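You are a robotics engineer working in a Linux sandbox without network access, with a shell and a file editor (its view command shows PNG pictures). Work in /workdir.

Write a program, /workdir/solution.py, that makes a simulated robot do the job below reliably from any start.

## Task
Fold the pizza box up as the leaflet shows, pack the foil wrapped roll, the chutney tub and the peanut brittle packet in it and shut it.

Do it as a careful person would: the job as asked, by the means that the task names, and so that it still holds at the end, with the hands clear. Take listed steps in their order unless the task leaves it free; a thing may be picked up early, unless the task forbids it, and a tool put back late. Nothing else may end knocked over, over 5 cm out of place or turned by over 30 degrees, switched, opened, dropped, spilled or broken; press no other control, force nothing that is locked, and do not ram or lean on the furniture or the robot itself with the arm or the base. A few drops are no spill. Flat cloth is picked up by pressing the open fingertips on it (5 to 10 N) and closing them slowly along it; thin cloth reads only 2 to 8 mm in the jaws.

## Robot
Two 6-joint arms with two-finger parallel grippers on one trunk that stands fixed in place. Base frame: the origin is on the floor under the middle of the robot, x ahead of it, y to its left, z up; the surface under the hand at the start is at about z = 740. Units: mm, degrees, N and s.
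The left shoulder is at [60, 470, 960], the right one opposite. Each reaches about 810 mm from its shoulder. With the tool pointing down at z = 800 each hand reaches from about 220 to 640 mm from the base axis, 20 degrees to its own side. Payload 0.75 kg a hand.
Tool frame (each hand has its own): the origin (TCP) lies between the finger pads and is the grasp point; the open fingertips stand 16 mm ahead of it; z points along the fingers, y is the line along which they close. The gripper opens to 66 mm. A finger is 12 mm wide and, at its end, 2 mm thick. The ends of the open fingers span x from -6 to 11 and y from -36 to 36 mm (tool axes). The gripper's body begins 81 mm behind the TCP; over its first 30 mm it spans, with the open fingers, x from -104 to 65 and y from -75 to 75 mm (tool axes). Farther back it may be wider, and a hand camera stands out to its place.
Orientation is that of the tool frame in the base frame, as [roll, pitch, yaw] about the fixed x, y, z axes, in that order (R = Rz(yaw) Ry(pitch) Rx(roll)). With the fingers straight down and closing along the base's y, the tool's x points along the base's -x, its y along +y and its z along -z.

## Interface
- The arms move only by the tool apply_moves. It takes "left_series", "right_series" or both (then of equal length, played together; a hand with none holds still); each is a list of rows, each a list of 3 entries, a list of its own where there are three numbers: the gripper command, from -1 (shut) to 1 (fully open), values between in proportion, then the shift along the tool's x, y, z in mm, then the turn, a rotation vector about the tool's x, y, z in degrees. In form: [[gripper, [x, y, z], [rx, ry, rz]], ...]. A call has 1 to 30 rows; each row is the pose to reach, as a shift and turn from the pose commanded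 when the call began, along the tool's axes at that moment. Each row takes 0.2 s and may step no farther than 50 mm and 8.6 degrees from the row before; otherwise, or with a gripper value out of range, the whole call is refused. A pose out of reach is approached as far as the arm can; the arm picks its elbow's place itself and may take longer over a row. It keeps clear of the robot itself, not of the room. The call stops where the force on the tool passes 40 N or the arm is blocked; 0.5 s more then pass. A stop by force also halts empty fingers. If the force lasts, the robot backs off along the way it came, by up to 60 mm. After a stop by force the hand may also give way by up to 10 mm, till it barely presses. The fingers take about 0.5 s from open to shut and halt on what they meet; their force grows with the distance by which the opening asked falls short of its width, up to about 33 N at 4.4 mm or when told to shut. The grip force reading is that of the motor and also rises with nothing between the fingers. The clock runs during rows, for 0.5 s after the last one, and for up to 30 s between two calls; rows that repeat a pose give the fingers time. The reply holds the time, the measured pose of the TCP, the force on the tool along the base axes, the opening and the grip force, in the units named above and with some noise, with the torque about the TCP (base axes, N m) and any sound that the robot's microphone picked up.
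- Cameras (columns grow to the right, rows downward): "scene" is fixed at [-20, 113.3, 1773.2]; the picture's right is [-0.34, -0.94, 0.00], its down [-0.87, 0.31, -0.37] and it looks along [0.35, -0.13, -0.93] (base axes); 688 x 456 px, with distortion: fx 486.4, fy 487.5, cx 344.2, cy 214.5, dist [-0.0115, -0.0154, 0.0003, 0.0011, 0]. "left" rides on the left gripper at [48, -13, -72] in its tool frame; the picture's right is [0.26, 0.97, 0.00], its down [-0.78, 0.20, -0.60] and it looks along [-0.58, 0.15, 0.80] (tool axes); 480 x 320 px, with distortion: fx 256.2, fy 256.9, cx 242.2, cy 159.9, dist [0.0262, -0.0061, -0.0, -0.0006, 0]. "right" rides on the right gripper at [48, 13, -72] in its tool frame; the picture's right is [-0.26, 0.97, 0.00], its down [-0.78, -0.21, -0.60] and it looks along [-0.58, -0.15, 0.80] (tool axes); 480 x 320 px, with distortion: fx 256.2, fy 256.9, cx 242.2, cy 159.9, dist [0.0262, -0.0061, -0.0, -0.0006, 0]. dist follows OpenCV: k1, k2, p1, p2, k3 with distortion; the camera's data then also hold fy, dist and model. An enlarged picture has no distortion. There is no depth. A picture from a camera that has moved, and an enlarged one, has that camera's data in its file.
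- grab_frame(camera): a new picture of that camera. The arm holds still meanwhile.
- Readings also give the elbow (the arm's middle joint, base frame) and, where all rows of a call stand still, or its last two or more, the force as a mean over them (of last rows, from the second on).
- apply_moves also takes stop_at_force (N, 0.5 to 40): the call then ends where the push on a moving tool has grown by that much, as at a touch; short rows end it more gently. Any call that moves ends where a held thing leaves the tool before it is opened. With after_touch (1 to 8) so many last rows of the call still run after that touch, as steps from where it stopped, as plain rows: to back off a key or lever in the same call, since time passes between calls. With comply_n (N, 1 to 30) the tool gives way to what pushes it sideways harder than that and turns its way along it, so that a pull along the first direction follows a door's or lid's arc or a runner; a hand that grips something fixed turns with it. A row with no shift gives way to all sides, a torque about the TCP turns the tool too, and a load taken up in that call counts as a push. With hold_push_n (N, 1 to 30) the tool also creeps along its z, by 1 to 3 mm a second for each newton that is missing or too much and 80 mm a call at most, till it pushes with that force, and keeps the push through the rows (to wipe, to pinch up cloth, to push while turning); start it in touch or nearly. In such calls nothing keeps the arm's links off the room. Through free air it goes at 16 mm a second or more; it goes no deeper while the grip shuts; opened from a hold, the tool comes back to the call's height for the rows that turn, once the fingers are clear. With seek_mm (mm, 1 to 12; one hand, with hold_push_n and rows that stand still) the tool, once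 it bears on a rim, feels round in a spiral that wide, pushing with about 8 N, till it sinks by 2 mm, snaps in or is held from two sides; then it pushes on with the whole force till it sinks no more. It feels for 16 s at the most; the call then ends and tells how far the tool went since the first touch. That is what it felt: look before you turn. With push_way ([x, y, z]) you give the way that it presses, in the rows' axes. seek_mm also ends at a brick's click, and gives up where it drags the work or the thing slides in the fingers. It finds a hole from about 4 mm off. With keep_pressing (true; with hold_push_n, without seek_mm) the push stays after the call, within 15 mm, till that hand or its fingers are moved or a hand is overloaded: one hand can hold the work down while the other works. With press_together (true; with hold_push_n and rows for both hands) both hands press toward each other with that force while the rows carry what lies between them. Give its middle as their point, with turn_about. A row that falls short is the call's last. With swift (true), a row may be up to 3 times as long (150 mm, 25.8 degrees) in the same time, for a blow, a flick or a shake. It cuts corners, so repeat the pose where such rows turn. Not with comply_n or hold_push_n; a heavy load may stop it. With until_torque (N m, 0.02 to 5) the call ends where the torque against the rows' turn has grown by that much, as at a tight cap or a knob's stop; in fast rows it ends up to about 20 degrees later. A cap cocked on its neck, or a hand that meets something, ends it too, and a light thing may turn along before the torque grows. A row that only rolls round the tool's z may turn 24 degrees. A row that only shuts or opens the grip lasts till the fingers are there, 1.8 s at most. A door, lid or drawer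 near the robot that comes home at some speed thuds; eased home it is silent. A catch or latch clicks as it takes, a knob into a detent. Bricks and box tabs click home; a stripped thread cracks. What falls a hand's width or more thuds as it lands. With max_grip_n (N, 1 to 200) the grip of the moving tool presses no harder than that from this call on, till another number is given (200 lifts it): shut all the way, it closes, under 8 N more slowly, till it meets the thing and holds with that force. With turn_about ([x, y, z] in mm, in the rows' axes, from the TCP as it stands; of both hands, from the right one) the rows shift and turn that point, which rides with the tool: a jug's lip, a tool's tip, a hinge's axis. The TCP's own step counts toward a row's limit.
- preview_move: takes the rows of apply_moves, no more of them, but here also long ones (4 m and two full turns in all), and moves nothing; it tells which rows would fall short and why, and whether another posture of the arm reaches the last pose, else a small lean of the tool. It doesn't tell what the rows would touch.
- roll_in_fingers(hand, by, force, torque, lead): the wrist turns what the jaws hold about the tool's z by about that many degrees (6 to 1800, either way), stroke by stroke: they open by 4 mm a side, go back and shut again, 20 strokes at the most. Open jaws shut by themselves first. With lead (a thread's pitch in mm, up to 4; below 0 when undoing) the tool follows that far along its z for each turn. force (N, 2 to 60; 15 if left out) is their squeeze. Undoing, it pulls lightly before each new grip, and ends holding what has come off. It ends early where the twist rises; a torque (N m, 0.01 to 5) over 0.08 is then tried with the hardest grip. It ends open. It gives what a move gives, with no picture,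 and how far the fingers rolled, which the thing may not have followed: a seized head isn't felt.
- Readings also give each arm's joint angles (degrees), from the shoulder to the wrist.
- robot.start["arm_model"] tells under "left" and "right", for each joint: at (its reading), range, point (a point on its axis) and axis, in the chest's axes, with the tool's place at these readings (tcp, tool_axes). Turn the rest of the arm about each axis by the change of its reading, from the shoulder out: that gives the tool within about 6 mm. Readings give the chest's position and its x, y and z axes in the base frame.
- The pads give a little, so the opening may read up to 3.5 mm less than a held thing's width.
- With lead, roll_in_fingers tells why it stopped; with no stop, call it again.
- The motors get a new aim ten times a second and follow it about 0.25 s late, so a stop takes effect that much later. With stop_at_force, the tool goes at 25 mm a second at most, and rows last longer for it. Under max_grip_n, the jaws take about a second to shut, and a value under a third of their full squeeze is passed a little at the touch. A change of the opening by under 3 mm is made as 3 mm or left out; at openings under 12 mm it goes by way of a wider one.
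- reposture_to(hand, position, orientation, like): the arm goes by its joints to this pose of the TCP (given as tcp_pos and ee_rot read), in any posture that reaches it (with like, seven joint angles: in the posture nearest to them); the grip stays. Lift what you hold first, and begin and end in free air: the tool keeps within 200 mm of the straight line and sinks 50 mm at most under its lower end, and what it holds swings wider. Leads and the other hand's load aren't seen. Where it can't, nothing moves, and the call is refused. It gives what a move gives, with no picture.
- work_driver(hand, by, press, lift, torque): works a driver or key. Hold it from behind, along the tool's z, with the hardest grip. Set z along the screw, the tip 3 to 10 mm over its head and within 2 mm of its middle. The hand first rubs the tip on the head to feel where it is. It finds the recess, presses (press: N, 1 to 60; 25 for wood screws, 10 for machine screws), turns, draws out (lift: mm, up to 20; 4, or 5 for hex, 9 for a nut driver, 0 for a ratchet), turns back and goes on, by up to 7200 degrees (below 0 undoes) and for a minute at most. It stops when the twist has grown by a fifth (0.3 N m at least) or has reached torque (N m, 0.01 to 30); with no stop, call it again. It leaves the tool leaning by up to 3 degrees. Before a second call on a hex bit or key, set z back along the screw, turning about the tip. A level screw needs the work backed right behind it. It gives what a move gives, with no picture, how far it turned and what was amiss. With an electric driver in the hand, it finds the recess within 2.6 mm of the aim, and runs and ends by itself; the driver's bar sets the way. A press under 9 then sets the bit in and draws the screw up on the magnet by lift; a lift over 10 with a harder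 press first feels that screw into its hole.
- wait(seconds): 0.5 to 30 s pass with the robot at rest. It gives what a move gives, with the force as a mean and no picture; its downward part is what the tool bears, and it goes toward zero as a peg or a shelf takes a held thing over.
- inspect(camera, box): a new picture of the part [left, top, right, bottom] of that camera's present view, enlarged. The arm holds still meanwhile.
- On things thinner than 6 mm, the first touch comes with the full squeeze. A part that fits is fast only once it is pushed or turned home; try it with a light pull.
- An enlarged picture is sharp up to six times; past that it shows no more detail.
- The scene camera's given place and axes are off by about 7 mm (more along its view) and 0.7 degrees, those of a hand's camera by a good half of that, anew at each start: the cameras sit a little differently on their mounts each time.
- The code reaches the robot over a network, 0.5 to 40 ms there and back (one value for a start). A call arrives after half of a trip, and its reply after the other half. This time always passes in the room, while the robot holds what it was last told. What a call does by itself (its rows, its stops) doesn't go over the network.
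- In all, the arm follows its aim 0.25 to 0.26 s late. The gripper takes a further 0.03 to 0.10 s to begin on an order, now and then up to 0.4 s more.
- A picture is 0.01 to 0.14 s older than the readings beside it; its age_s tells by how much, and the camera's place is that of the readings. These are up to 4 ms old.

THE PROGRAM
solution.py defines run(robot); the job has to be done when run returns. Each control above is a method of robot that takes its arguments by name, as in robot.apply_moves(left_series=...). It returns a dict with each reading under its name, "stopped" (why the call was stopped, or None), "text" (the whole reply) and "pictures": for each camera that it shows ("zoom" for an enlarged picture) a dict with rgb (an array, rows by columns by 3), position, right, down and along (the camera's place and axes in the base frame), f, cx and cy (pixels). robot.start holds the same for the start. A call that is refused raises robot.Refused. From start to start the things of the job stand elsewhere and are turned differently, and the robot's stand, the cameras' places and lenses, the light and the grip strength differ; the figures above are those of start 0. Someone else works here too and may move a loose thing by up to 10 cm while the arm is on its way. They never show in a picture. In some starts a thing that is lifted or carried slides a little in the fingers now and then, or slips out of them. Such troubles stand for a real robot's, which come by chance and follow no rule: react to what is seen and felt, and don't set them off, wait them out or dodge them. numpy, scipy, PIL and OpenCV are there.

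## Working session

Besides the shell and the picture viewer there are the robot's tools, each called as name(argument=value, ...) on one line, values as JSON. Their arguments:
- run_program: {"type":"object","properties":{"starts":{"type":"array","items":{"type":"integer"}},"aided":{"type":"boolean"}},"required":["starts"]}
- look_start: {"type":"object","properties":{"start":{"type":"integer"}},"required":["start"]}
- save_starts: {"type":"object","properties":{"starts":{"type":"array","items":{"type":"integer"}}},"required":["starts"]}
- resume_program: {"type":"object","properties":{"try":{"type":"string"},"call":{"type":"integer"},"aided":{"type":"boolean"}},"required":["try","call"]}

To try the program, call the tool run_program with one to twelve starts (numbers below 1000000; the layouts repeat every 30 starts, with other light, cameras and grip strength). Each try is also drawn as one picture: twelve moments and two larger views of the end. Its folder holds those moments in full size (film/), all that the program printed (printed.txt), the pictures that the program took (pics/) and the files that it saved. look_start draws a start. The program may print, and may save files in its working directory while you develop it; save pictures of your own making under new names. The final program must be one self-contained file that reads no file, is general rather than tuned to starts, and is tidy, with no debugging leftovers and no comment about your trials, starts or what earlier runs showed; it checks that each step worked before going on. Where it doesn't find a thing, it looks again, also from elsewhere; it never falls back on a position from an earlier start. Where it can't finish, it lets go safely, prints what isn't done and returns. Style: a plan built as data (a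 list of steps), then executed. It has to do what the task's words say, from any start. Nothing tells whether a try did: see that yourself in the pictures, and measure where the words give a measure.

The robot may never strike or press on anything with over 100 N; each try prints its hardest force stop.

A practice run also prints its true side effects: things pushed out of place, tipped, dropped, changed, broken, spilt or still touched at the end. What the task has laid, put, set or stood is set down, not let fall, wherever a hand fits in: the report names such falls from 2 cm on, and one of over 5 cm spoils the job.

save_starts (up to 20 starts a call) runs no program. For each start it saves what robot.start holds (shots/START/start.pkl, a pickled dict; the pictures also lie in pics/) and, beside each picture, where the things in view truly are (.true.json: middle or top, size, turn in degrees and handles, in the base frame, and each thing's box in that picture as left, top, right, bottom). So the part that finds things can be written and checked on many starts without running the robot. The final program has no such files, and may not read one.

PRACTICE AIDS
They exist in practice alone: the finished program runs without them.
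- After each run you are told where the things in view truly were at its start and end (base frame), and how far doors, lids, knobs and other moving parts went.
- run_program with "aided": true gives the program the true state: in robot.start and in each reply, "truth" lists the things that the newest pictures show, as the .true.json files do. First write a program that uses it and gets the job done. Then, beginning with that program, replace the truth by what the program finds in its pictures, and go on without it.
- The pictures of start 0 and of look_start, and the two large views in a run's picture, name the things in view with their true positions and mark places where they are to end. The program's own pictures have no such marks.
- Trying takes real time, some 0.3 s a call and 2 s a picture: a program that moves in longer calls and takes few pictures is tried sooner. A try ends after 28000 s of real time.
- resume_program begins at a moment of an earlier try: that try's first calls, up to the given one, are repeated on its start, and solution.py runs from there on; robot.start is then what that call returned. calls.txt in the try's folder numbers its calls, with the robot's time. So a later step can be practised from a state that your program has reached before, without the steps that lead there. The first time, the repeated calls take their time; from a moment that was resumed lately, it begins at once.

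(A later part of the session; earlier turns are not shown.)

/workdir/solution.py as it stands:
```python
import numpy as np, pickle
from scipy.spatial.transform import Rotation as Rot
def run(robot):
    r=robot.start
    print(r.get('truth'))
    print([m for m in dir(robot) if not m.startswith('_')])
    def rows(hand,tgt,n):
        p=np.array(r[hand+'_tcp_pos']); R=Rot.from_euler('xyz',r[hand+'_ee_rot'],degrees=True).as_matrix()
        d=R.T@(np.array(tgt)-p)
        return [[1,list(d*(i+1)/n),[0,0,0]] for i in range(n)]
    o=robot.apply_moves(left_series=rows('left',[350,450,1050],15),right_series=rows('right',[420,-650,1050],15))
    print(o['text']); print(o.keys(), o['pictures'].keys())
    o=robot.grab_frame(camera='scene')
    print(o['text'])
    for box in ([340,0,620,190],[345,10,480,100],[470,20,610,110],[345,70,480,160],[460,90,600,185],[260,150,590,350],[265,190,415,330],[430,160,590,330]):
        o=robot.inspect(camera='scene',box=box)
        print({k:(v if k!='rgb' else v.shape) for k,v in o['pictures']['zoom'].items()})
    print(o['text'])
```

View /workdir/tmp/a.png

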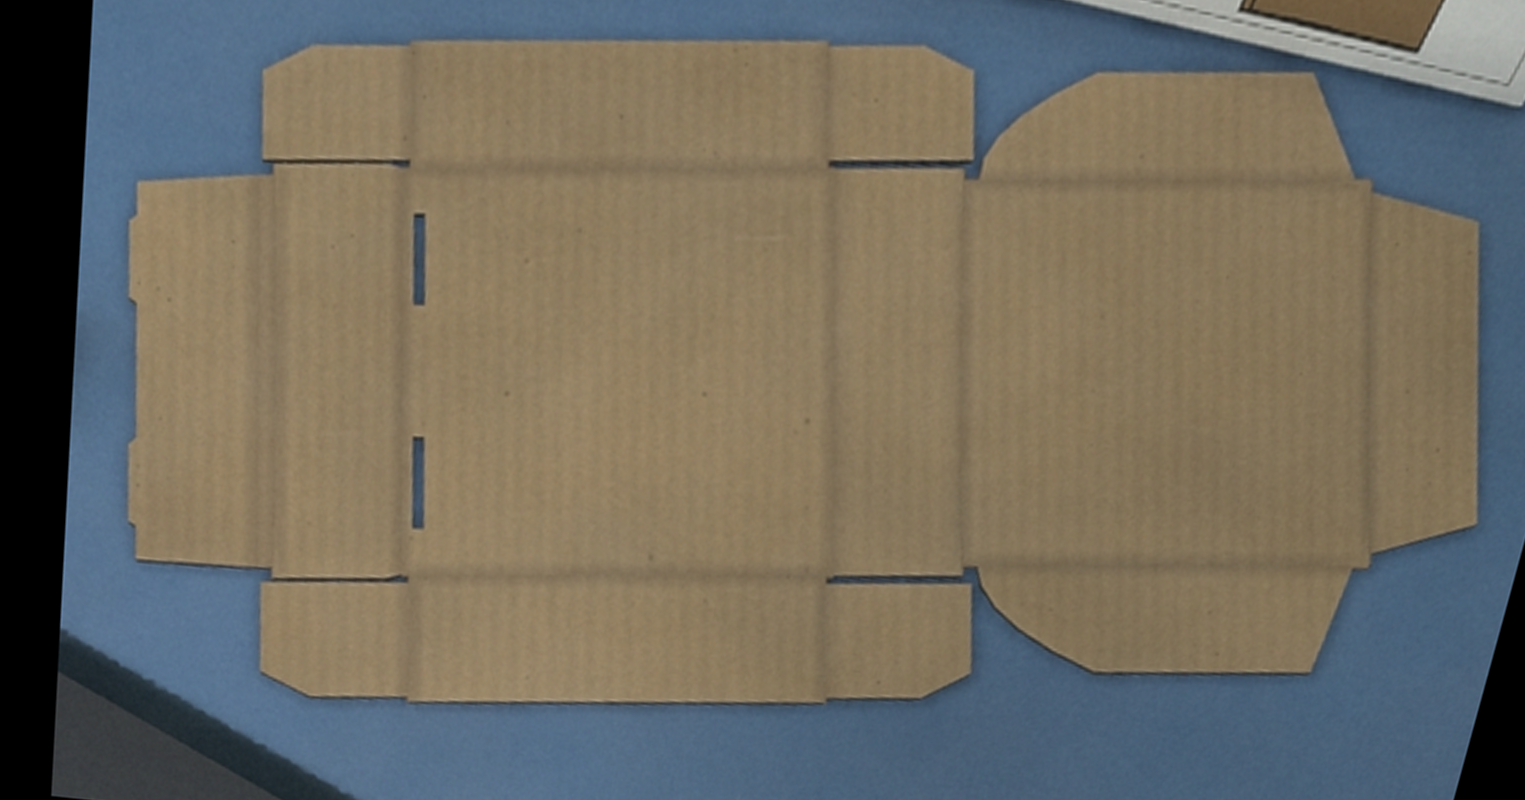

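```bash
cd /workdir
cat > lib0.py <<'EOF'
import numpy as np, pickle, cv2
from scipy.spatial.transform import Rotation as Rot, Slerp
np.set_printoptions(precision=1,suppress=True,linewidth=200)
def rot(v): return Rot.from_rotvec(np.array(v,float),degrees=True).as_matrix()
def frame(z,y):
    z=np.array(z,float); z/=np.linalg.norm(z); y=np.array(y,float); y-=z*(y@z); y/=np.linalg.norm(y)
    return np.c_[np.cross(y,z),y,z]
DOWN=frame([0,0,-1],[0,1,0])
class Bot:
    def __init__(s,robot):
        s.robot=robot; s.r=robot.start; s.cmd={}; s.grip={}
        for h in ('left','right'):
            s.cmd[h]=s.pose(h); s.grip[h]=s.r[h+'_grip_width']/33-1
            s.grip[h]=float(np.clip(s.grip[h],-1,1))
    def pose(s,h): return np.array(s.r[h+'_tcp_pos']),Rot.from_euler('xyz',s.r[h+'_ee_rot'],degrees=True).as_matrix()
    def force(s,h): return np.array(s.r[h+'_contact_force'])
    def rows(s,h,wps,step=30,turn=7):
        p,R=s.cmd[h]; g=s.grip[h]; out=[]
        for w in wps:
            q=p if w[0] is None else np.array(w[0],float); Q=R if len(w)<2 or w[1] is None else w[1]; g2=g if len(w)<3 or w[2] is None else w[2]
            rv=Rot.from_matrix(R.T@Q).as_rotvec(degrees=True)
            n=max(1,int(np.ceil(max(np.linalg.norm(q-p)/step,np.linalg.norm(rv)/turn))))
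            for i in range(1,n+1): out.append((p+(q-p)*i/n,R@rot(rv*i/n),g2))
            p,R,g=q,Q,g2
        return out
    def go(s,left=None,right=None,step=30,turn=7,**kw):
        R={h:s.rows(h,w,step,turn) for h,w in (('left',left),('right',right)) if w}
        n=max(len(v) for v in R.values())
        for h in R: R[h]+= [R[h][-1]]*(n-len(R[h]))
        for i in range(0,n,30):
            a={}
            for h in R:
                p0,R0=s.cmd[h]
                a[h+'_series']=[[float(g),(R0.T@(p-p0)).tolist(),Rot.from_matrix(R0.T@Q).as_rotvec(degrees=True).tolist()] for p,Q,g in R[h][i:i+30]]
            s.r=s.robot.apply_moves(**a,**kw)
            for h in R:
                p,Q,g=R[h][i:i+30][-1]; s.cmd[h]=(p,Q); s.grip[h]=g
            if s.r['stopped']:
                print('STOPPED',s.r['stopped'])
                for h in R: s.cmd[h]=s.pose(h)
                return False
        return True
    def show(s,h,tag=''):
        p,R=s.pose(h); print(tag,h,'t',s.r['time_s'],'p',p,'err',p-s.cmd[h][0],'rot',Rot.from_matrix(R@s.cmd[h][1].T).as_rotvec(degrees=True),'F',s.force(h),'w',s.r[h+'_grip_width'],s.r[h+'_grip_force'])
    def zoom(s,P,half):
        c=s.robot.start['pictures']['scene'] if 'scene' in s.robot.start['pictures'] and not hasattr(s,'scene') else s.scene
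        d=np.array(P)-c['position']; w=d@c['along']; u=d@c['right']/w*c['f']+c['cx']; v=d@c['down']/w*c['f']+c['cy']; k=half/w*c['f']
        return s.robot.inspect(camera='scene',box=[int(max(0,u-1.5*k)),int(max(0,v-k)),int(min(688,u+1.5*k)),int(min(456,v+k))])
EOF
cat > exp.py <<'EOF'
def run(robot):
    b=Bot(robot)
    c=robot.start['pictures']['scene']
    P=np.array([330,-150,1080.]); 
    v=P-c['position']; v/=np.linalg.norm(v)
    b.go(left=[([350,450,1050],)],right=[([350,-300,1100],)])
    z=np.array([0.3,1,0.]); z-=v*(z@v); z/=np.linalg.norm(z)
    for name,y in (('y along view',v),('y across',np.cross(z,v)),('y along view2',-v)):
      for g in (1,-1):
        R=frame(z,y)
        b.go(right=[(P,R,g),(P,R,g),(P,R,g)]); b.show('right',name)
        b.zoom(P-50*z,95)
        b.zoom(P-10*z,40)
    b.robot.grab_frame(camera='right')
    b.go(right=[(None,None,1)]*3)
    b.robot.grab_frame(camera='right')
    b.zoom(P-100*z,200)
EOF
cat lib0.py exp.py > solution.py
```

```text
(no output)
```

run_program(starts=[11])

```text
start 11: the program ran to its end; ended at 19 s after 23 calls; force stops 0; side effects: none; picture: runs/004_start11/film.png
truly, at the start (base frame, mm): pizza box middle [383.0, -116.0, 741.0], turned 176.0 degrees; foil wrapped roll middle [588.0, 205.0, 752.0], turned 161.0 degrees; pizza box inside top [383.0, -118.0, 743.0], turned 176.0 degrees; chutney tub middle [416.0, 208.0, 752.0], turned -101.0 degrees; peanut brittle packet middle [579.0, 107.0, 749.0], turned 173.0 degrees; pizza box right side middle [276.0, -109.0, 741.0], turned to -0.0 degrees (shut 90.0, open 0.0); pizza box right back ear middle [269.0, -220.0, 741.0], turned to 0.0 degrees (shut 90.0, open 0.0); pizza box back wall middle [375.0, -228.0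, 741.0], turned to -0.0 degrees (shut 90.0, open 0.0); pizza box right front ear middle [284.0, 3.0, 741.0], turned to -0.0 degrees (shut 90.0, open 0.0); pizza box front wall middle [390.0, -4.0, 741.0], turned to -0.0 degrees (shut 90.0, open 0.0); pizza box inner wall middle [394.0, 53.0, 741.0], turned to -0.0 degrees (shut 90.0, open 0.0); pizza box wall top middle [392.0, 25.0, 741.0], turned to -0.0 degrees (shut 90.0, open 0.0); pizza box left side middle [490.0, -123.0, 741.0], turned to -0.0 degrees (shut 90.0, open 0.0); pizza box left back ear middle [482.0, -235.0, 741.0], turned to 0.0 degrees (shut 90.0, open 0.0); pizza box left front ear middle [497.0, -11.0, 741.0], turned to -0.0 degrees (shut 90.0, open 0.0); pizza box lid middle [368.0, -335.0, 741.0], turned to 0.0 degrees (shut 90.0, open 0.0)
truly, at the end (base frame, mm): pizza box middle [383.0, -116.0, 741.0], turned 176.0 degrees; foil wrapped roll middle [588.0, 205.0, 752.0], turned 161.0 degrees; pizza box inside top [383.0, -118.0, 743.0], turned 176.0 degrees; chutney tub middle [416.0, 208.0, 752.0], turned -101.0 degrees; peanut brittle packet middle [579.0, 107.0, 749.0], turned 173.0 degrees; pizza box right side middle [276.0, -109.0, 741.0], turned to -0.0 degrees (shut 90.0, open 0.0); pizza box back wall middle [375.0, -228.0, 741.0], turned to -0.0 degrees (shut 90.0, open 0.0); pizza box right back ear middle [269.0, -220.0, 741.0], turned to 0.0 degrees (shut 90.0, open 0.0); pizza box front wall middle [390.0, -4.0, 741.0], turned to -0.0 degrees (shut 90.0, open 0.0); pizza box left side middle [490.0, -123.0, 741.0], turned to -0.0 degrees (shut 90.0, open 0.0); pizza box right front ear middle [284.0, 3.0, 741.0], turned to -0.0 degrees (shut 90.0, open 0.0); pizza box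 left back ear middle [482.0, -235.0, 741.0], turned to 0.0 degrees (shut 90.0, open 0.0); pizza box lid middle [368.0, -335.0, 741.0], turned to 0.0 degrees (shut 90.0, open 0.0); pizza box wall top middle [392.0, 25.0, 741.0], turned to -0.0 degrees (shut 90.0, open 0.0); pizza box right lid wing middle [271.0, -332.0, 741.0], turned to 0.0 degrees (shut 90.0, open 0.0); pizza box inner wall middle [394.0, 53.0, 741.0], turned to -0.0 degrees (shut 90.0, open 0.0)
truly, parts that move: pizza box right side turns from 90 (shut) to 0 (open) degrees: -0 at the start, -0 to -0 on the way, -0 at the end; pizza box right back ear turns from 90 (shut) to 0 (open) degrees: 0 at the start, 0 to 0 on the way, 0 at the end; pizza box back wall turns from 90 (shut) to 0 (open) degrees: -0 at the start, -0 to -0 on the way, -0 at the end; pizza box right front ear turns from 90 (shut) to 0 (open) degrees: -0 at the start, -0 to -0 on the way, -0 at the end; pizza box front wall turns from 90 (shut) to 0 (open) degrees: -0 at the start, -0 to -0 on the way, -0 at the end; pizza box inner wall turns from 90 (shut) to 0 (open) degrees: -0 at the start, -0 to -0 on the way, -0 at the end; pizza box wall top turns from 90 (shut) to 0 (open) degrees: -0 at the start, -0 to -0 on the way, -0 at the end; pizza box left side turns from 90 (shut) to 0 (open) degrees: -0 at the start, -0 to -0 on the way, -0 at the end
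y along view right t 8.5 p [ 331.2 -148.7 1079. ] err [ 1.2  1.3 -1. ] rot [-0.1 -0.1  0.5] F [ 9.5  3.  -4. ] w 66.1 0.1
y along view right t 10.1 p [ 330.4 -149.1 1079. ] err [ 0.4  0.9 -1. ] rot [0.2 0.  0.2] F [ 4.3  4.1 -1.7] w 0.0 22.0
y across right t 12.8 p [ 330.2 -149.6 1078.8] err [ 0.2  0.4 -1.2] rot [ -6.7 -24.2  -0.8] F [5.2 1.8 0. ] w 66.1 0.1
y across right t 14.4 p [ 330.3 -149.9 1079.5] err [ 0.3  0.1 -0.5] rot [ -6.5 -24.   -1. ] F [3.7 1.4 0.7] w 0.0 21.9
y along view2 right t 15.7 p [ 329.4 -149.2 1079.4] err [-0.6  0.8 -0.6] rot [ -31.8 -109.7   -4.1] F [3.5 1.6 2.8] w 65.5 0.1
y along view2 right t 17.4 p [ 329.6 -149.7 1079.6] err [-0.4  0.3 -0.4] rot [ -31.7 -109.3   -4.4] F [ 4.1  1.9 -1.5] w 0.0 24.6
```

```bash
cd /workdir; cat > mont.py <<'EOF'
import sys,glob,cv2,numpy as np
# usage: mont.py run cols width idx...
run=glob.glob(f'/workdir/runs/{sys.argv[1]}*')[0]; cols=int(sys.argv[2]); W=int(sys.argv[3])
fs=sorted(glob.glob(run+'/pics/*.png'))
sel=sys.argv[4:]
if sel and sel[0] in('zoom','left','right','scene'):
    fs=[f for f in fs if f.endswith(sel[0]+'.png')]
    if len(sel)>1: fs=fs[slice(*[int(x) if x else None for x in sel[1].split(':')])]
elif sel: fs=[f for i in sel for f in fs if int(f.split('/')[-1].split('_')[0])==int(i)]
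H=W*2//3; ims=[]
for f in fs:
    im=cv2.imread(f); k=min(W/im.shape[1],H/im.shape[0]); im=cv2.resize(im,None,fx=k,fy=k,interpolation=cv2.INTER_AREA if k<1 else cv2.INTER_CUBIC)
    o=np.zeros((H,W,3),np.uint8); o[:im.shape[0],:im.shape[1]]=im[:H,:W]
    o=(255*(o/255)**0.75).astype(np.uint8)
    cv2.putText(o,f.split('/')[-1][:-4],(3,14),0,0.45,(0,255,255),1); ims.append(o)
while len(ims)%cols: ims.append(np.zeros((H,W,3),np.uint8))
cv2.imwrite('/workdir/tmp/a.png',np.vstack([np.hstack(ims[i:i+cols]) for i in range(0,len(ims),cols)]))
print(len(fs))
EOF
ls runs/004*/pics/*.png | xargs -n1 basename | tr '\n' ' '; python3 mont.py 004 3 520 3 4 6 7 9 10 12 13 15 20 22 23
```

```text
000_left.png 000_right.png 000_scene.png 004_zoom.png 005_zoom.png 007_zoom.png 008_zoom.png 010_zoom.png 011_zoom.png 014_zoom.png 015_zoom.png 017_zoom.png 018_zoom.png 020_zoom.png 021_zoom.png 022_right.png 024_right.png 025_zoom.png 6
```

View /workdir/tmp/a.png

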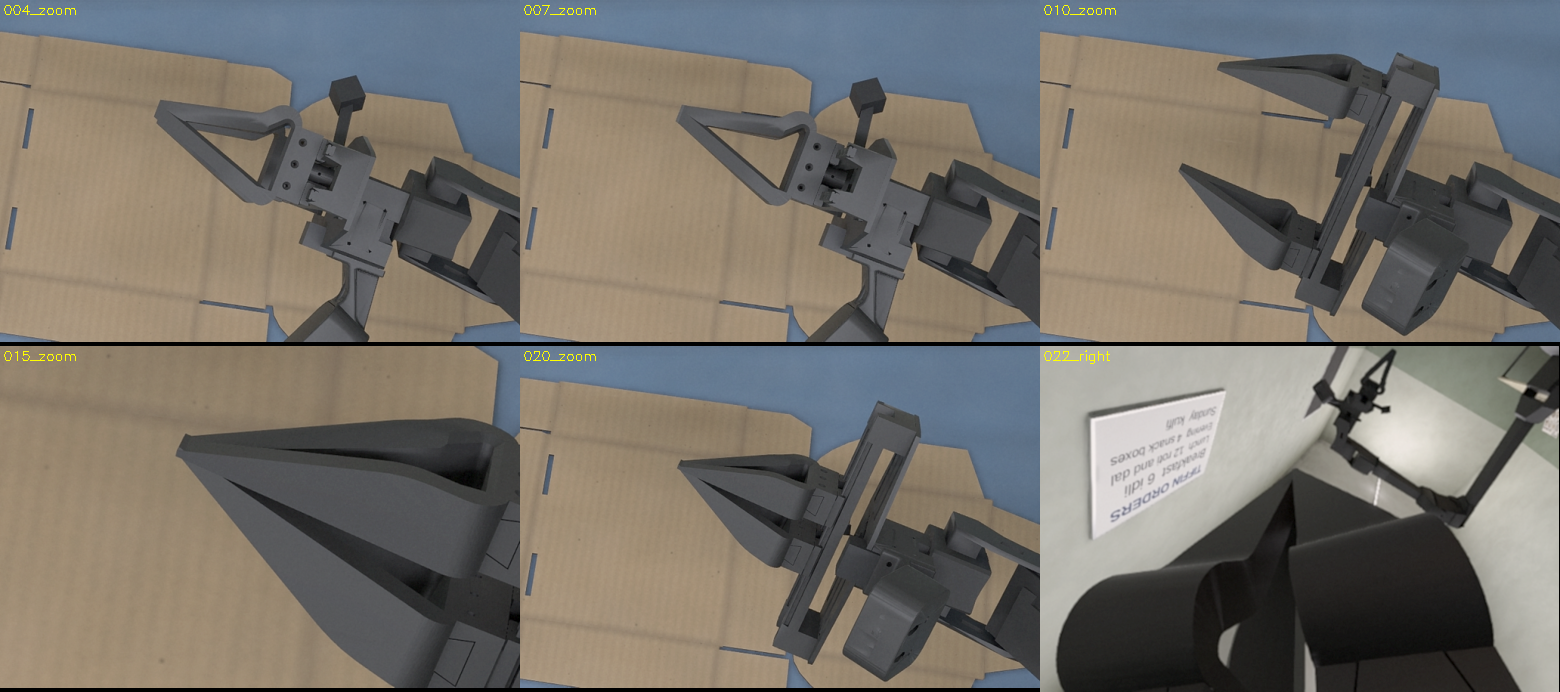

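```bash
cd /workdir; cat > tmp/rect2.py <<'EOF'
import json,cv2,numpy as np,sys
sys.path.insert(0,'/workdir')
from lib0 import *
import pickle
c=pickle.load(open('shots/11/start.pkl','rb'))['pictures']['scene']
P=np.array([330,-150,1080.]); v=P-c['position']; v/=np.linalg.norm(v)
z=np.array([0.3,1,0.]); z-=v*(z@v); z/=np.linalg.norm(z)
p='runs/004_start11/pics/'
def rect(name,O,a,b,ar,br,s):
    cam=json.load(open(p+name+'.json')); im=cv2.imread(p+name+'.png')
    A,B=np.meshgrid(np.arange(ar[0],ar[1],1/s),np.arange(br[0],br[1],1/s))
    Q=O+A[...,None]*a+B[...,None]*b-cam['position']
    w=Q@cam['along']; u=Q@cam['right']/w*cam['f']+cam['cx']; v=Q@cam['down']/w*cam['f']+cam['cy']
    o=cv2.remap(im,u.astype('f'),v.astype('f'),cv2.INTER_CUBIC); o=(255*(o/255)**0.7).astype(np.uint8)
    for x in range(ar[0],ar[1],20):
        cv2.line(o,(int((x-ar[0])*s),0),(int((x-ar[0])*s),2000),(0,255,255),1); cv2.putText(o,str(x),(int((x-ar[0])*s)+2,12),0,0.4,(0,0,255))
    for y in range(br[0],br[1],20):
        cv2.line(o,(0,int((y-br[0])*s)),(2000,int((y-br[0])*s)),(0,255,255),1); cv2.putText(o,str(y),(2,int((y-br[0])*s)-2),0,0.4,(0,0,255))
    return o
R=frame(z,v)
a=rect('007_zoom',P,R[:,2],R[:,0],[-180,40],[-120,120],3.4)
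R2=rot([-6.7,-24.2,-0.8])@frame(z,np.cross(z,v))
b=rect('010_zoom',P,R2[:,2],R2[:,1],[-180,40],[-120,120],3.4)
cv2.imwrite('tmp/a.png',np.hstack([a,b]))
EOF
python3 tmp/rect2.py
```

```text
(no output)
```

View /workdir/tmp/a.png

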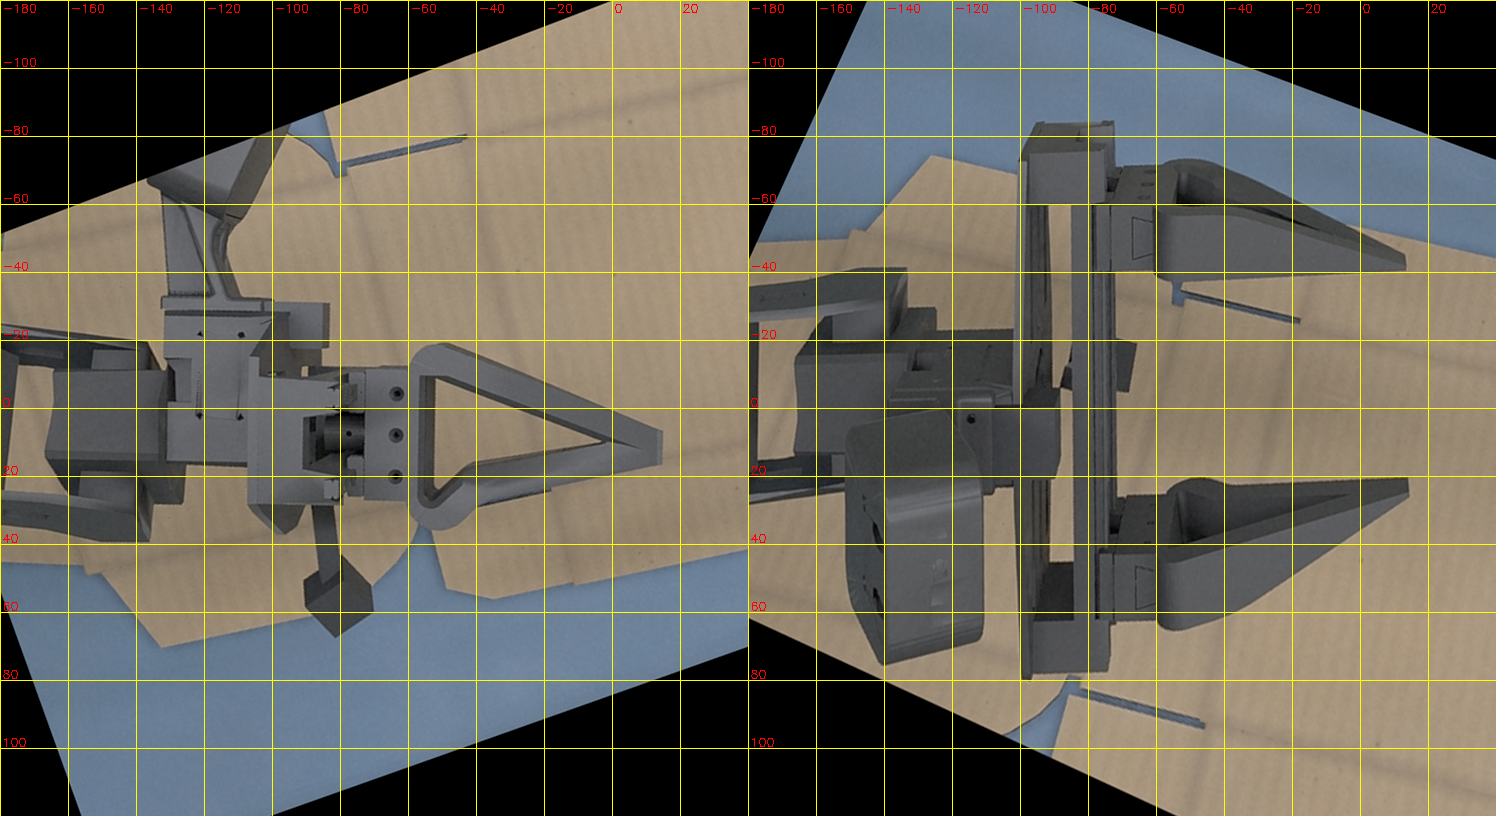

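```bash
cd /workdir
cat > tmp/top.py <<'EOF'
import json,cv2,numpy as np,pickle
ims=[]
for s in range(30):
    cam=pickle.load(open(f'shots/{s}/start.pkl','rb'))['pictures']['scene']; im=cam['rgb'][...,::-1].copy()
    k=0.21
    Y,X=np.meshgrid(np.arange(650,-850,-1/k),np.arange(850,50,-1/k))
    P=np.stack([X,Y,740+0*X],-1)-cam['position']
    w=P@cam['along']; u=P@cam['right']/w*cam['f']+cam['cx']; v=P@cam['down']/w*cam['fy']+cam['cy']
    o=cv2.remap(im,u.astype('f'),v.astype('f'),cv2.INTER_LINEAR)
    o=(255*(o/255)**0.8).astype(np.uint8)
    for x in (200,400,600): cv2.line(o,(0,int((850-x)*k)),(999,int((850-x)*k)),(0,255,255),1)
    for y in (-400,0,400): cv2.line(o,(int((650-y)*k),0),(int((650-y)*k),999),(0,255,255),1)
    cv2.putText(o,str(s),(3,16),0,0.6,(0,0,255),2); ims.append(o)
cv2.imwrite('tmp/a.png',np.vstack([np.hstack(ims[i:i+5]) for i in range(0,30,5)]))
EOF
python3 tmp/top.py
```

```text
(no output)
```

View /workdir/tmp/a.png

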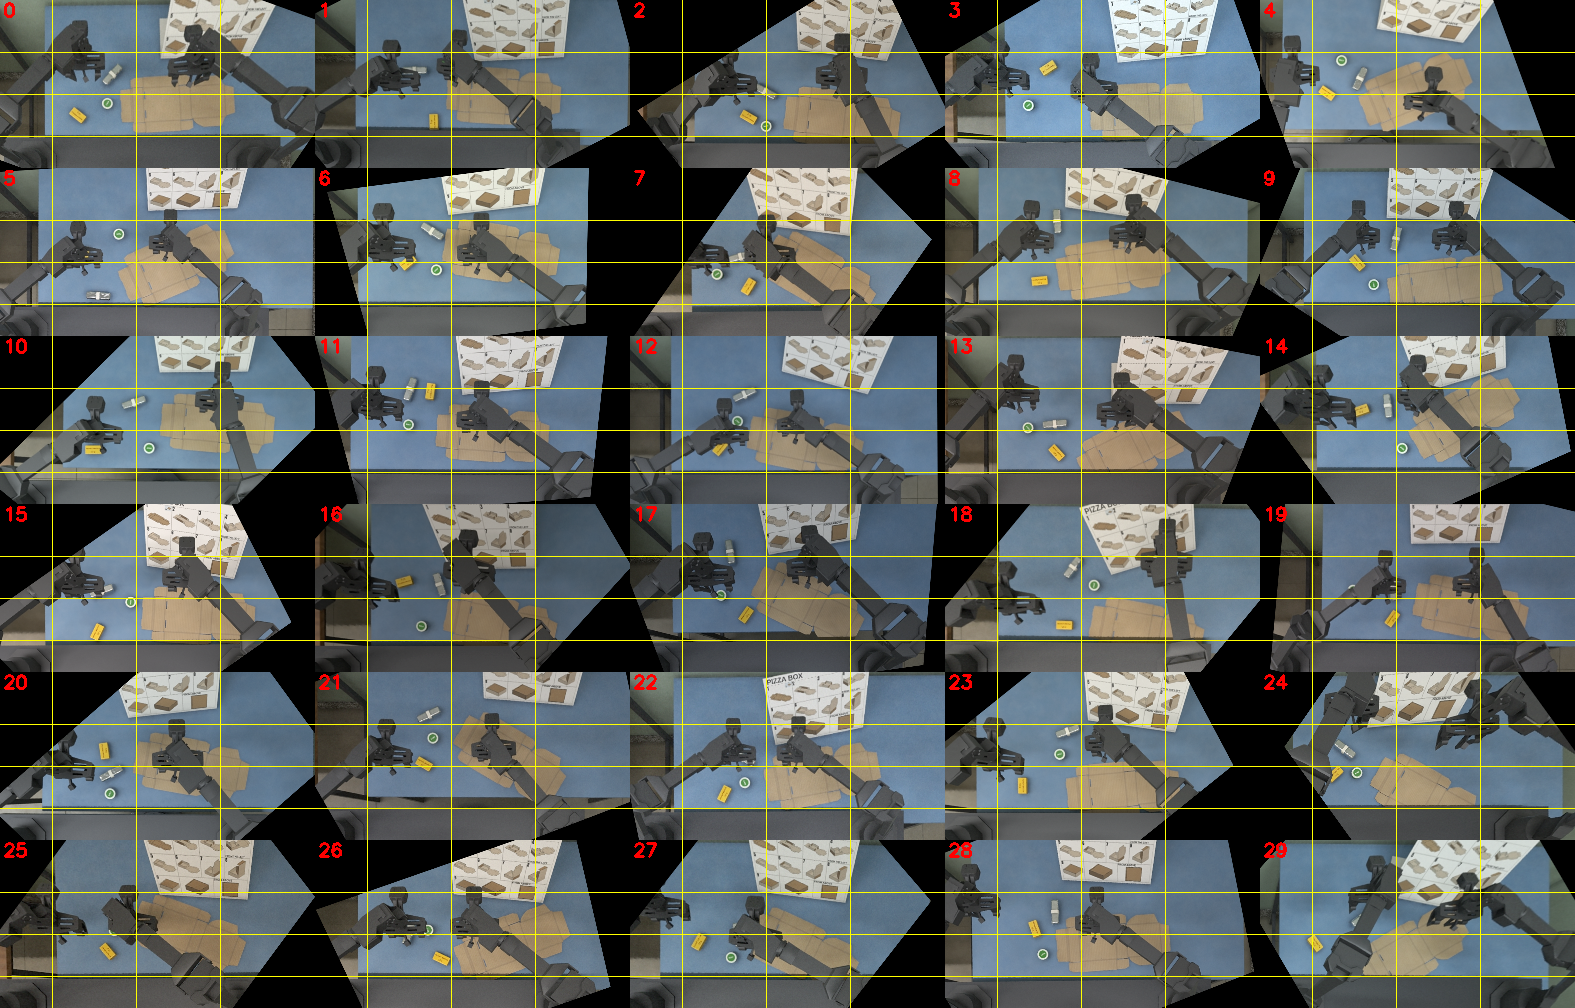

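```bash
cd /workdir; cat >> lib0.py <<'EOF'
SHORT={'right side':'RS','left side':'LS','front wall':'FW','wall top':'WT','inner wall':'IW','back wall':'BW','lid':'LID','right front ear':'rfe','left front ear':'lfe','right back ear':'rbe','left back ear':'lbe','left lid wing':'lw','right lid wing':'rw','lid flap':'flap'}
def truth(r):
    t=r.get('truth'); t=t['things'] if isinstance(t,dict) else t
    return {o['name']:o for o in t or []}
def tru(r):
    T=truth(r); s=''
    if 'pizza box' in T: b=T['pizza box']; s=f"box {b['centre']} {b['yaw']} t{b['tilt']} "
    return s+' '.join(f"{v}={T['pizza box '+k]['now']:.0f}" for k,v in SHORT.items() if 'pizza box '+k in T and abs(T['pizza box '+k]['now'])>0.5)
EOF
cat > exp.py <<'EOF'
def run(robot):
    b=Bot(robot)
    T=truth(robot.start); c=np.array(T['pizza box']['centre']); c[2]=740; B=rot([0,0,T['pizza box']['yaw']-180])
    W=lambda x,y,z: c+B@np.array([x,y,z],float)
    RL=B@frame([0,-np.sin(.6),-np.cos(.6)],[-1,0,0])
    print(RL)
    tip=lambda R,P,y=0: P-R@np.array([3,y,16])
    b.go(left=[(tip(RL,W(0,40,60)),RL)],right=[([420,-300,1000],)]); b.show('left')
    print(b.r['left_joint angles'])
    robot.grab_frame(camera='left')
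    for z in (20,14,10,8,6,4,2,0,-2,-4,-6,-8,-10):
        b.go(left=[(tip(RL,W(0,40,z)),RL)]); b.show('left',z)
        if z in (10,2,-10): robot.grab_frame(camera='left')
    RR=B@frame([-np.sin(.3),np.sin(.2),-np.cos(.3)],[-1,0,0])
    b.go(right=[(tip(RR,W(150,-40,120)),RR,-1),(tip(RR,W(150,-40,30)),RR,-1)]); b.show('right'); print(b.r['right_joint angles'])
    robot.grab_frame(camera='right')
    for z in (14,10,6,3,0,-3,-6):
        b.go(right=[(tip(RR,W(150,-40,z)),RR)]); b.show('right',z)
    b.zoom(W(60,-20,30),130)
    robot.grab_frame(camera='right')
    for x in (144,140,136,132,128,124):
        b.go(right=[(tip(RR,W(x,-40,-4)),RR)]); b.show('right',x); print(tru(b.r))
    robot.grab_frame(camera='right')
    for a in (0,5,10,15,20,30,40,50,60):
        r=42; 
        b.go(right=[(tip(RR,W(81.5+r*np.cos(np.radians(a)),-40,r*np.sin(np.radians(a)))),RR)]); b.show('right',a); print(tru(b.r))
    robot.grab_frame(camera='right')
    print(tru(b.zoom(W(60,-20,30),130)))
EOF
cat lib0.py exp.py > solution.py
```

```text
(no output)
```

run_program(starts=[28], aided=true)

```text
start 28: the program ran to its end; ended at 34 s after 47 calls; force stops 0; side effects: snack box is still touched; picture: runs/005_start28/film.png
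truly, at the start (base frame, mm): pizza box middle [367.0, -97.0, 741.0], turned -177.0 degrees; foil wrapped roll middle [512.0, 101.0, 752.0], turned -179.0 degrees; pizza box inside top [367.0, -99.0, 743.0], turned -177.0 degrees; chutney tub middle [312.0, 158.0, 752.0], turned 116.0 degrees; peanut brittle packet middle [435.0, 197.0, 749.0], turned -162.0 degrees; pizza box right side middle [260.0, -103.0, 741.0], turned to -0.0 degrees (shut 90.0, open 0.0); pizza box back wall middle [374.0, -209.0, 741.0], turned to -0.0 degrees (shut 90.0, open 0.0); pizza box right back ear middle [267.0, -215.0, 741.0], turned to 0.0 degrees (shut 90.0, open 0.0); pizza box front wall middle [361.0, 15.0, 741.0], turned to -0.0 degrees (shut 90.0, open 0.0); pizza box left side middle [474.0, -91.0, 741.0], turned to -0.0 degrees (shut 90.0, open 0.0); pizza box right front ear middle [254.0, 9.0, 741.0], turned to -0.0 degrees (shut 90.0, open 0.0); pizza box wall top middle [359.0, 44.0, 741.0], turned to -0.0 degrees (shut 90.0, open 0.0); pizza box left back ear middle [480.0, -202.0, 741.0], turned to 0.0 degrees (shut 90.0, open 0.0); pizza box inner wall middle [357.0, 73.0, 741.0], turned to -0.0 degrees (shut 90.0, open 0.0); pizza box lid middle [380.0, -316.0, 741.0], turned to 0.0 degrees (shut 90.0, open 0.0); pizza box left front ear middle [467.0, 22.0, 741.0], turned to -0.0 degrees (shut 90.0, open 0.0)
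truly, at the end (base frame, mm): pizza box middle [374.0, -108.0, 741.0], turned -176.0 degrees; foil wrapped roll middle [512.0, 101.0, 752.0], turned -179.0 degrees; pizza box inside top [374.0, -109.0, 743.0], turned -176.0 degrees; chutney tub middle [312.0, 158.0, 752.0], turned 116.0 degrees; peanut brittle packet middle [435.0, 197.0, 749.0], turned -162.0 degrees; pizza box front wall middle [366.0, 4.0, 742.0], turned to 0.0 degrees (shut 90.0, open 0.0); pizza box wall top middle [364.0, 33.0, 742.0], turned to -0.0 degrees (shut 90.0, open 0.0); pizza box inner wall middle [362.0, 62.0, 742.0], turned to -0.0 degrees (shut 90.0, open 0.0); pizza box right side middle [267.0, -115.0, 741.0], turned to 0.0 degrees (shut 90.0, open 0.0); pizza box right front ear middle [260.0, -3.0, 742.0], turned to 0.0 degrees (shut 90.0, open 0.0); pizza box left side middle [481.0, -100.0, 742.0], turned to 0.0 degrees (shut 90.0, open 0.0); pizza box left front ear middle [473.0, 12.0, 742.0], turned to 0.0 degrees (shut 90.0, open 0.0); pizza box left back ear middle [489.0, -212.0, 742.0], turned to 0.0 degrees (shut 90.0, open 0.0); pizza box back wall middle [382.0, -220.0, 741.0], turned to 0.0 degrees (shut 90.0, open 0.0); pizza box right back ear middle [275.0, -227.0, 742.0], turned to 0.0 degrees (shut 90.0, open 0.0); pizza box left lid wing middle [486.0, -323.0, 742.0], turned to 0.0 degrees (shut 90.0, open 0.0)
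truly, parts that move: pizza box right side turns from 90 (shut) to 0 (open) degrees: -0 at the start, -0 to -0 on the way, 0 at the end; pizza box back wall turns from 90 (shut) to 0 (open) degrees: -0 at the start, -0 to -0 on the way, 0 at the end; pizza box right back ear turns from 90 (shut) to 0 (open) degrees: 0 at the start, 0 to 0 on the way, 0 at the end; pizza box front wall turns from 90 (shut) to 0 (open) degrees: -0 at the start, -0 to -0 on the way, 0 at the end; pizza box left side turns from 90 (shut) to 0 (open) degrees: -0 at the start, -0 to -0 on the way, 0 at the end; pizza box right front ear turns from 90 (shut) to 0 (open) degrees: -0 at the start, -0 to -0 on the way, 0 at the end; pizza box wall top turns from 90 (shut) to 0 (open) degrees: -0 at the start, -0 to -0 on the way, -0 at the end; pizza box left back ear turns from 90 (shut) to 0 (open) degrees: 0 at the start, 0 to 0 on the way, 0 at the end
 840.3] err [-6.9 -7.7 87.7] rot [-0.9  0.6 -3.7] F [19.8 11.6  0.3] w 0.0 25.9
-6 right t 22.2 p [ 516.7 -136.6  840.3] err [-6.8 -7.6 90.7] rot [-0.9  0.5 -3.7] F [-2.4 -1.2 -0.9] w 0.0 25.9
144 right t 23.1 p [ 509.4 -137.4  832.5] err [-8.1 -8.1 80.9] rot [-1.3  1.1 -3.7] F [27.  15.4 -2.8] w 0.0 26.1
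box [374.0, -107.0, 741.0] -176.0 t0 
140 right t 23.8 p [ 506.2 -137.9  831.2] err [-7.3 -8.3 79.6] rot [-1.3  1.1 -3.7] F [27.  15.5 -2.7] w 0.0 25.6
box [374.0, -107.0, 741.0] -176.0 t0 
136 right t 24.6 p [ 503.  -137.8  832. ] err [-6.5 -8.  80.4] rot [-1.3  1.  -3.7] F [25.3 15.  -3.2] w 0.0 25.7
box [374.0, -107.0, 741.0] -176.0 t0 
132 right t 25.3 p [ 498.9 -136.6  831.4] err [-6.7 -6.6 79.8] rot [-1.3  1.  -3.6] F [25.9 14.5 -3.1] w 0.0 25.8
box [374.0, -107.0, 741.0] -176.0 t0 
128 right t 26.0 p [ 495.4 -137.9  833.3] err [-6.2 -7.7 81.7] rot [-1.3  0.9 -3.7] F [23.8 14.6 -2.7] w 0.0 25.4
box [374.0, -107.0, 741.0] -176.0 t0 
124 right t 26.8 p [ 491.1 -136.8  833.3] err [-6.5 -6.4 81.7] rot [-1.4  0.9 -3.6] F [24.  13.7 -3.5] w 0.0 25.7
box [374.0, -107.0, 741.0] -176.0 t0 
0 right t 27.6 p [ 491.4 -136.7  835.8] err [-5.7 -6.3 80.2] rot [-1.2  0.7 -3.7] F [20.9 13.3 -5. ] w 0.0 26.0
box [374.0, -107.0, 741.0] -176.0 t0 
5 right t 28.3 p [ 490.8 -136.9  839.5] err [-6.1 -6.5 80.2] rot [-1.2  0.6 -3.6] F [19.6 11.3 -5.1] w 0.0 26.7
box [374.0, -107.0, 741.0] -176.0 t0 
10 right t 29.0 p [ 490.2 -137.2  841.8] err [-6.2 -6.7 78.9] rot [-1.2  0.8 -3.4] F [14.5  9.  -5. ] w 0.0 25.8
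box [374.0, -107.0, 741.0] -176.0 t0 
15 right t 29.8 p [ 489.2 -137.9  843.7] err [-6.4 -7.4 77.2] rot [-1.4  1.1 -3.5] F [ 9.2  3.5 -5.8] w 0.0 25.8
box [374.0, -107.0, 741.0] -176.0 t0 
20 right t 30.5 p [ 488.1 -138.7  847.1] err [-6.4 -8.1 77.1] rot [-1.6  1.3 -3.5] F [ 0.2  0.3 -5.7] w 0.0 25.5
box [374.0, -107.0, 741.0] -176.0 t0 
30 right t 31.2 p [ 487.  -137.5  858.3] err [-4.4 -6.8 81.7] rot [-1.2  0.6 -3.5] F [22.3 12.5 -2.2] w 0.0 25.2
box [374.0, -108.0, 741.0] -176.0 t0 
40 right t 32.0 p [ 482.3 -137.   864.9] err [-5.  -6.1 82.3] rot [-1.3  0.7 -3.5] F [21.9 13.  -1.4] w 0.0 25.9
box [374.0, -108.0, 741.0] -176.0 t0 
50 right t 32.7 p [ 476.7 -136.2  870.7] err [-5.4 -5.  82.9] rot [-1.3  0.7 -3.4] F [22.1 14.1 -1.7] w 0.0 26.1
box [374.0, -108.0, 741.0] -176.0 t0 
60 right t 33.5 p [ 471.6 -136.6  875. ] err [-4.5 -5.1 83. ] rot [-1.3  0.7 -3.4] F [22.5 12.6 -1.2] w 0.0 26.0
box [374.0, -108.0, 741.0] -176.0 t0 
box [374.0, -108.0, 741.0] -176.0 t0
```

```bash
cd /workdir; head -28 runs/005*/printed.txt; python3 mont.py 005 3 500 2 8 13 20 22 30
```

```text
[[ 0.  -1.   0. ]
 [-0.8 -0.1 -0.6]
 [ 0.6  0.  -0.8]]
 left t 3.4 p [362.9 -44.  810.3] err [-1.4  1.6 -1.2] rot [ 0.7 -0.1 -0.5] F [-4.6  6.6  3.7] w 65.9 0.1
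[53.6, 43.2, 0.0, 79.5, 34.3, 33.1, 120.9]
20 left t 4.4 p [363.  -43.9 772.3] err [-1.3  1.7  0.8] rot [ 0.6 -0.1 -0.5] F [-6.8  8.2  5.5] w 65.9 0.0
14 left t 5.2 p [363.7 -44.5 767.3] err [-0.6  1.1  1.8] rot [ 0.4 -0.2 -0.5] F [-4.3  6.4  5.1] w 65.9 0.0
10 left t 5.9 p [363.9 -44.4 764.8] err [-0.4  1.2  3.3] rot [ 0.3 -0.2 -0.5] F [-6.   8.6  7.1] w 65.9 0.2
8 left t 6.7 p [364.6 -45.5 764.4] err [0.3 0.1 4.9] rot [ 0.1 -0.3 -0.6] F [-6.7  9.5  7.9] w 65.9 0.0
6 left t 7.4 p [365.5 -46.1 764.5] err [ 1.2 -0.5  7. ] rot [-0.1 -0.5 -0.6] F [-4.1  6.3  9.4] w 65.9 0.2
4 left t 8.2 p [366.1 -47.2 764.3] err [ 1.8 -1.6  8.8] rot [-0.3 -0.6 -0.5] F [-7.1 10.7 11.3] w 65.9 0.1
2 left t 8.9 p [366.5 -47.8 764.2] err [ 2.2 -2.2 10.7] rot [-0.5 -0.6 -0.5] F [-6.5 10.3 12.3] w 65.9 0.1
0 left t 9.7 p [367.1 -48.7 764. ] err [ 2.8 -3.1 12.5] rot [-0.7 -0.7 -0.3] F [-6.2  9.8 13.8] w 65.9 0.0
-2 left t 10.4 p [367.6 -49.4 763.8] err [ 3.3 -3.8 14.3] rot [-0.9 -0.7 -0.2] F [-7.2 10.5 16.3] w 65.9 0.0
-4 left t 11.2 p [368.2 -50.4 763.9] err [ 3.9 -4.8 16.4] rot [-1.2 -0.7 -0.1] F [-7.3 11.1 18.8] w 65.9 0.0
-6 left t 11.9 p [368.6 -50.9 763.9] err [ 4.3 -5.3 18.4] rot [-1.4 -0.8 -0.1] F [-7.5 10.1 18.6] w 65.9 0.1
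-8 left t 12.8 p [369.4 -52.3 764. ] err [ 5.1 -6.7 20.5] rot [-1.5 -0.8  0. ] F [-6.8 12.2 20.7] w 65.9 0.1
-10 left t 13.6 p [369.7 -53.2 763.8] err [ 5.4 -7.6 22.3] rot [-1.5 -0.9  0.2] F [-8.4 13.6 22.4] w 65.9 0.1
 right t 17.0 p [ 521.4 -135.8  883.7] err [-2.1 -6.8 98.1] rot [-0.3 -0.7 -3.8] F [-3.3 -2.2  1.5] w 0.0 25.9
[29.8, 66.1, 0.0, 15.4, 18.4, 106.3, -57.2]
14 right t 17.8 p [ 515.  -138.7  847.8] err [-8.5 -9.7 78.2] rot [-1.5  1.5 -3.7] F [25.9 13.7 -2.8] w 0.0 25.8
10 right t 18.5 p [ 515.8 -137.9  848.9] err [-7.7 -8.9 83.3] rot [-1.2  1.1 -3.7] F [11.6  6.5 -2.3] w 0.0 26.5
6 right t 19.3 p [ 516.5 -137.8  845.7] err [-7.  -8.8 84.1] rot [-1.1  0.9 -3.7] F [23.4 13.1 -1. ] w 0.0 26.0
3 right t 20.0 p [ 516.9 -137.4  844.5] err [-6.6 -8.4 85.9] rot [-1.   0.7 -3.7] F [21.3 11.  -0.6] w 0.0 25.3
0 right t 20.8 p [ 516.9 -136.3  844.4] err [-6.6 -7.3 88.8] rot [-0.9  0.6 -3.7] F [9.7 5.5 0.1] w 0.0 25.7
-3 right t 21.5 p [ 516.6 -136.7  840.3] err [-6.9 -7.7 87.7] rot [-0.9  0.6 -3.7] F [19.8 11.6  0.3] w 0.0 25.9
-6 right t 22.2 p [ 516.7 -136.6  840.3] err [-6.8 -7.6 90.7] rot [-0.9  0.5 -3.7] F [-2.4 -1.2 -0.9] w 0.0 25.9
144 right t 23.1 p [ 509.4 -137.4  832.5] err [-8.1 -8.1 80.9] rot [-1.3  1.1 -3.7] F [27.  15.4 -2.8] w 0.0 26.1
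2
```

```bash
cd /workdir; python3 mont.py 005 3 500 $(ls runs/005*/pics/*.png | xargs -n1 basename | cut -c1-3 | grep -v 000)
```

```text
10
```

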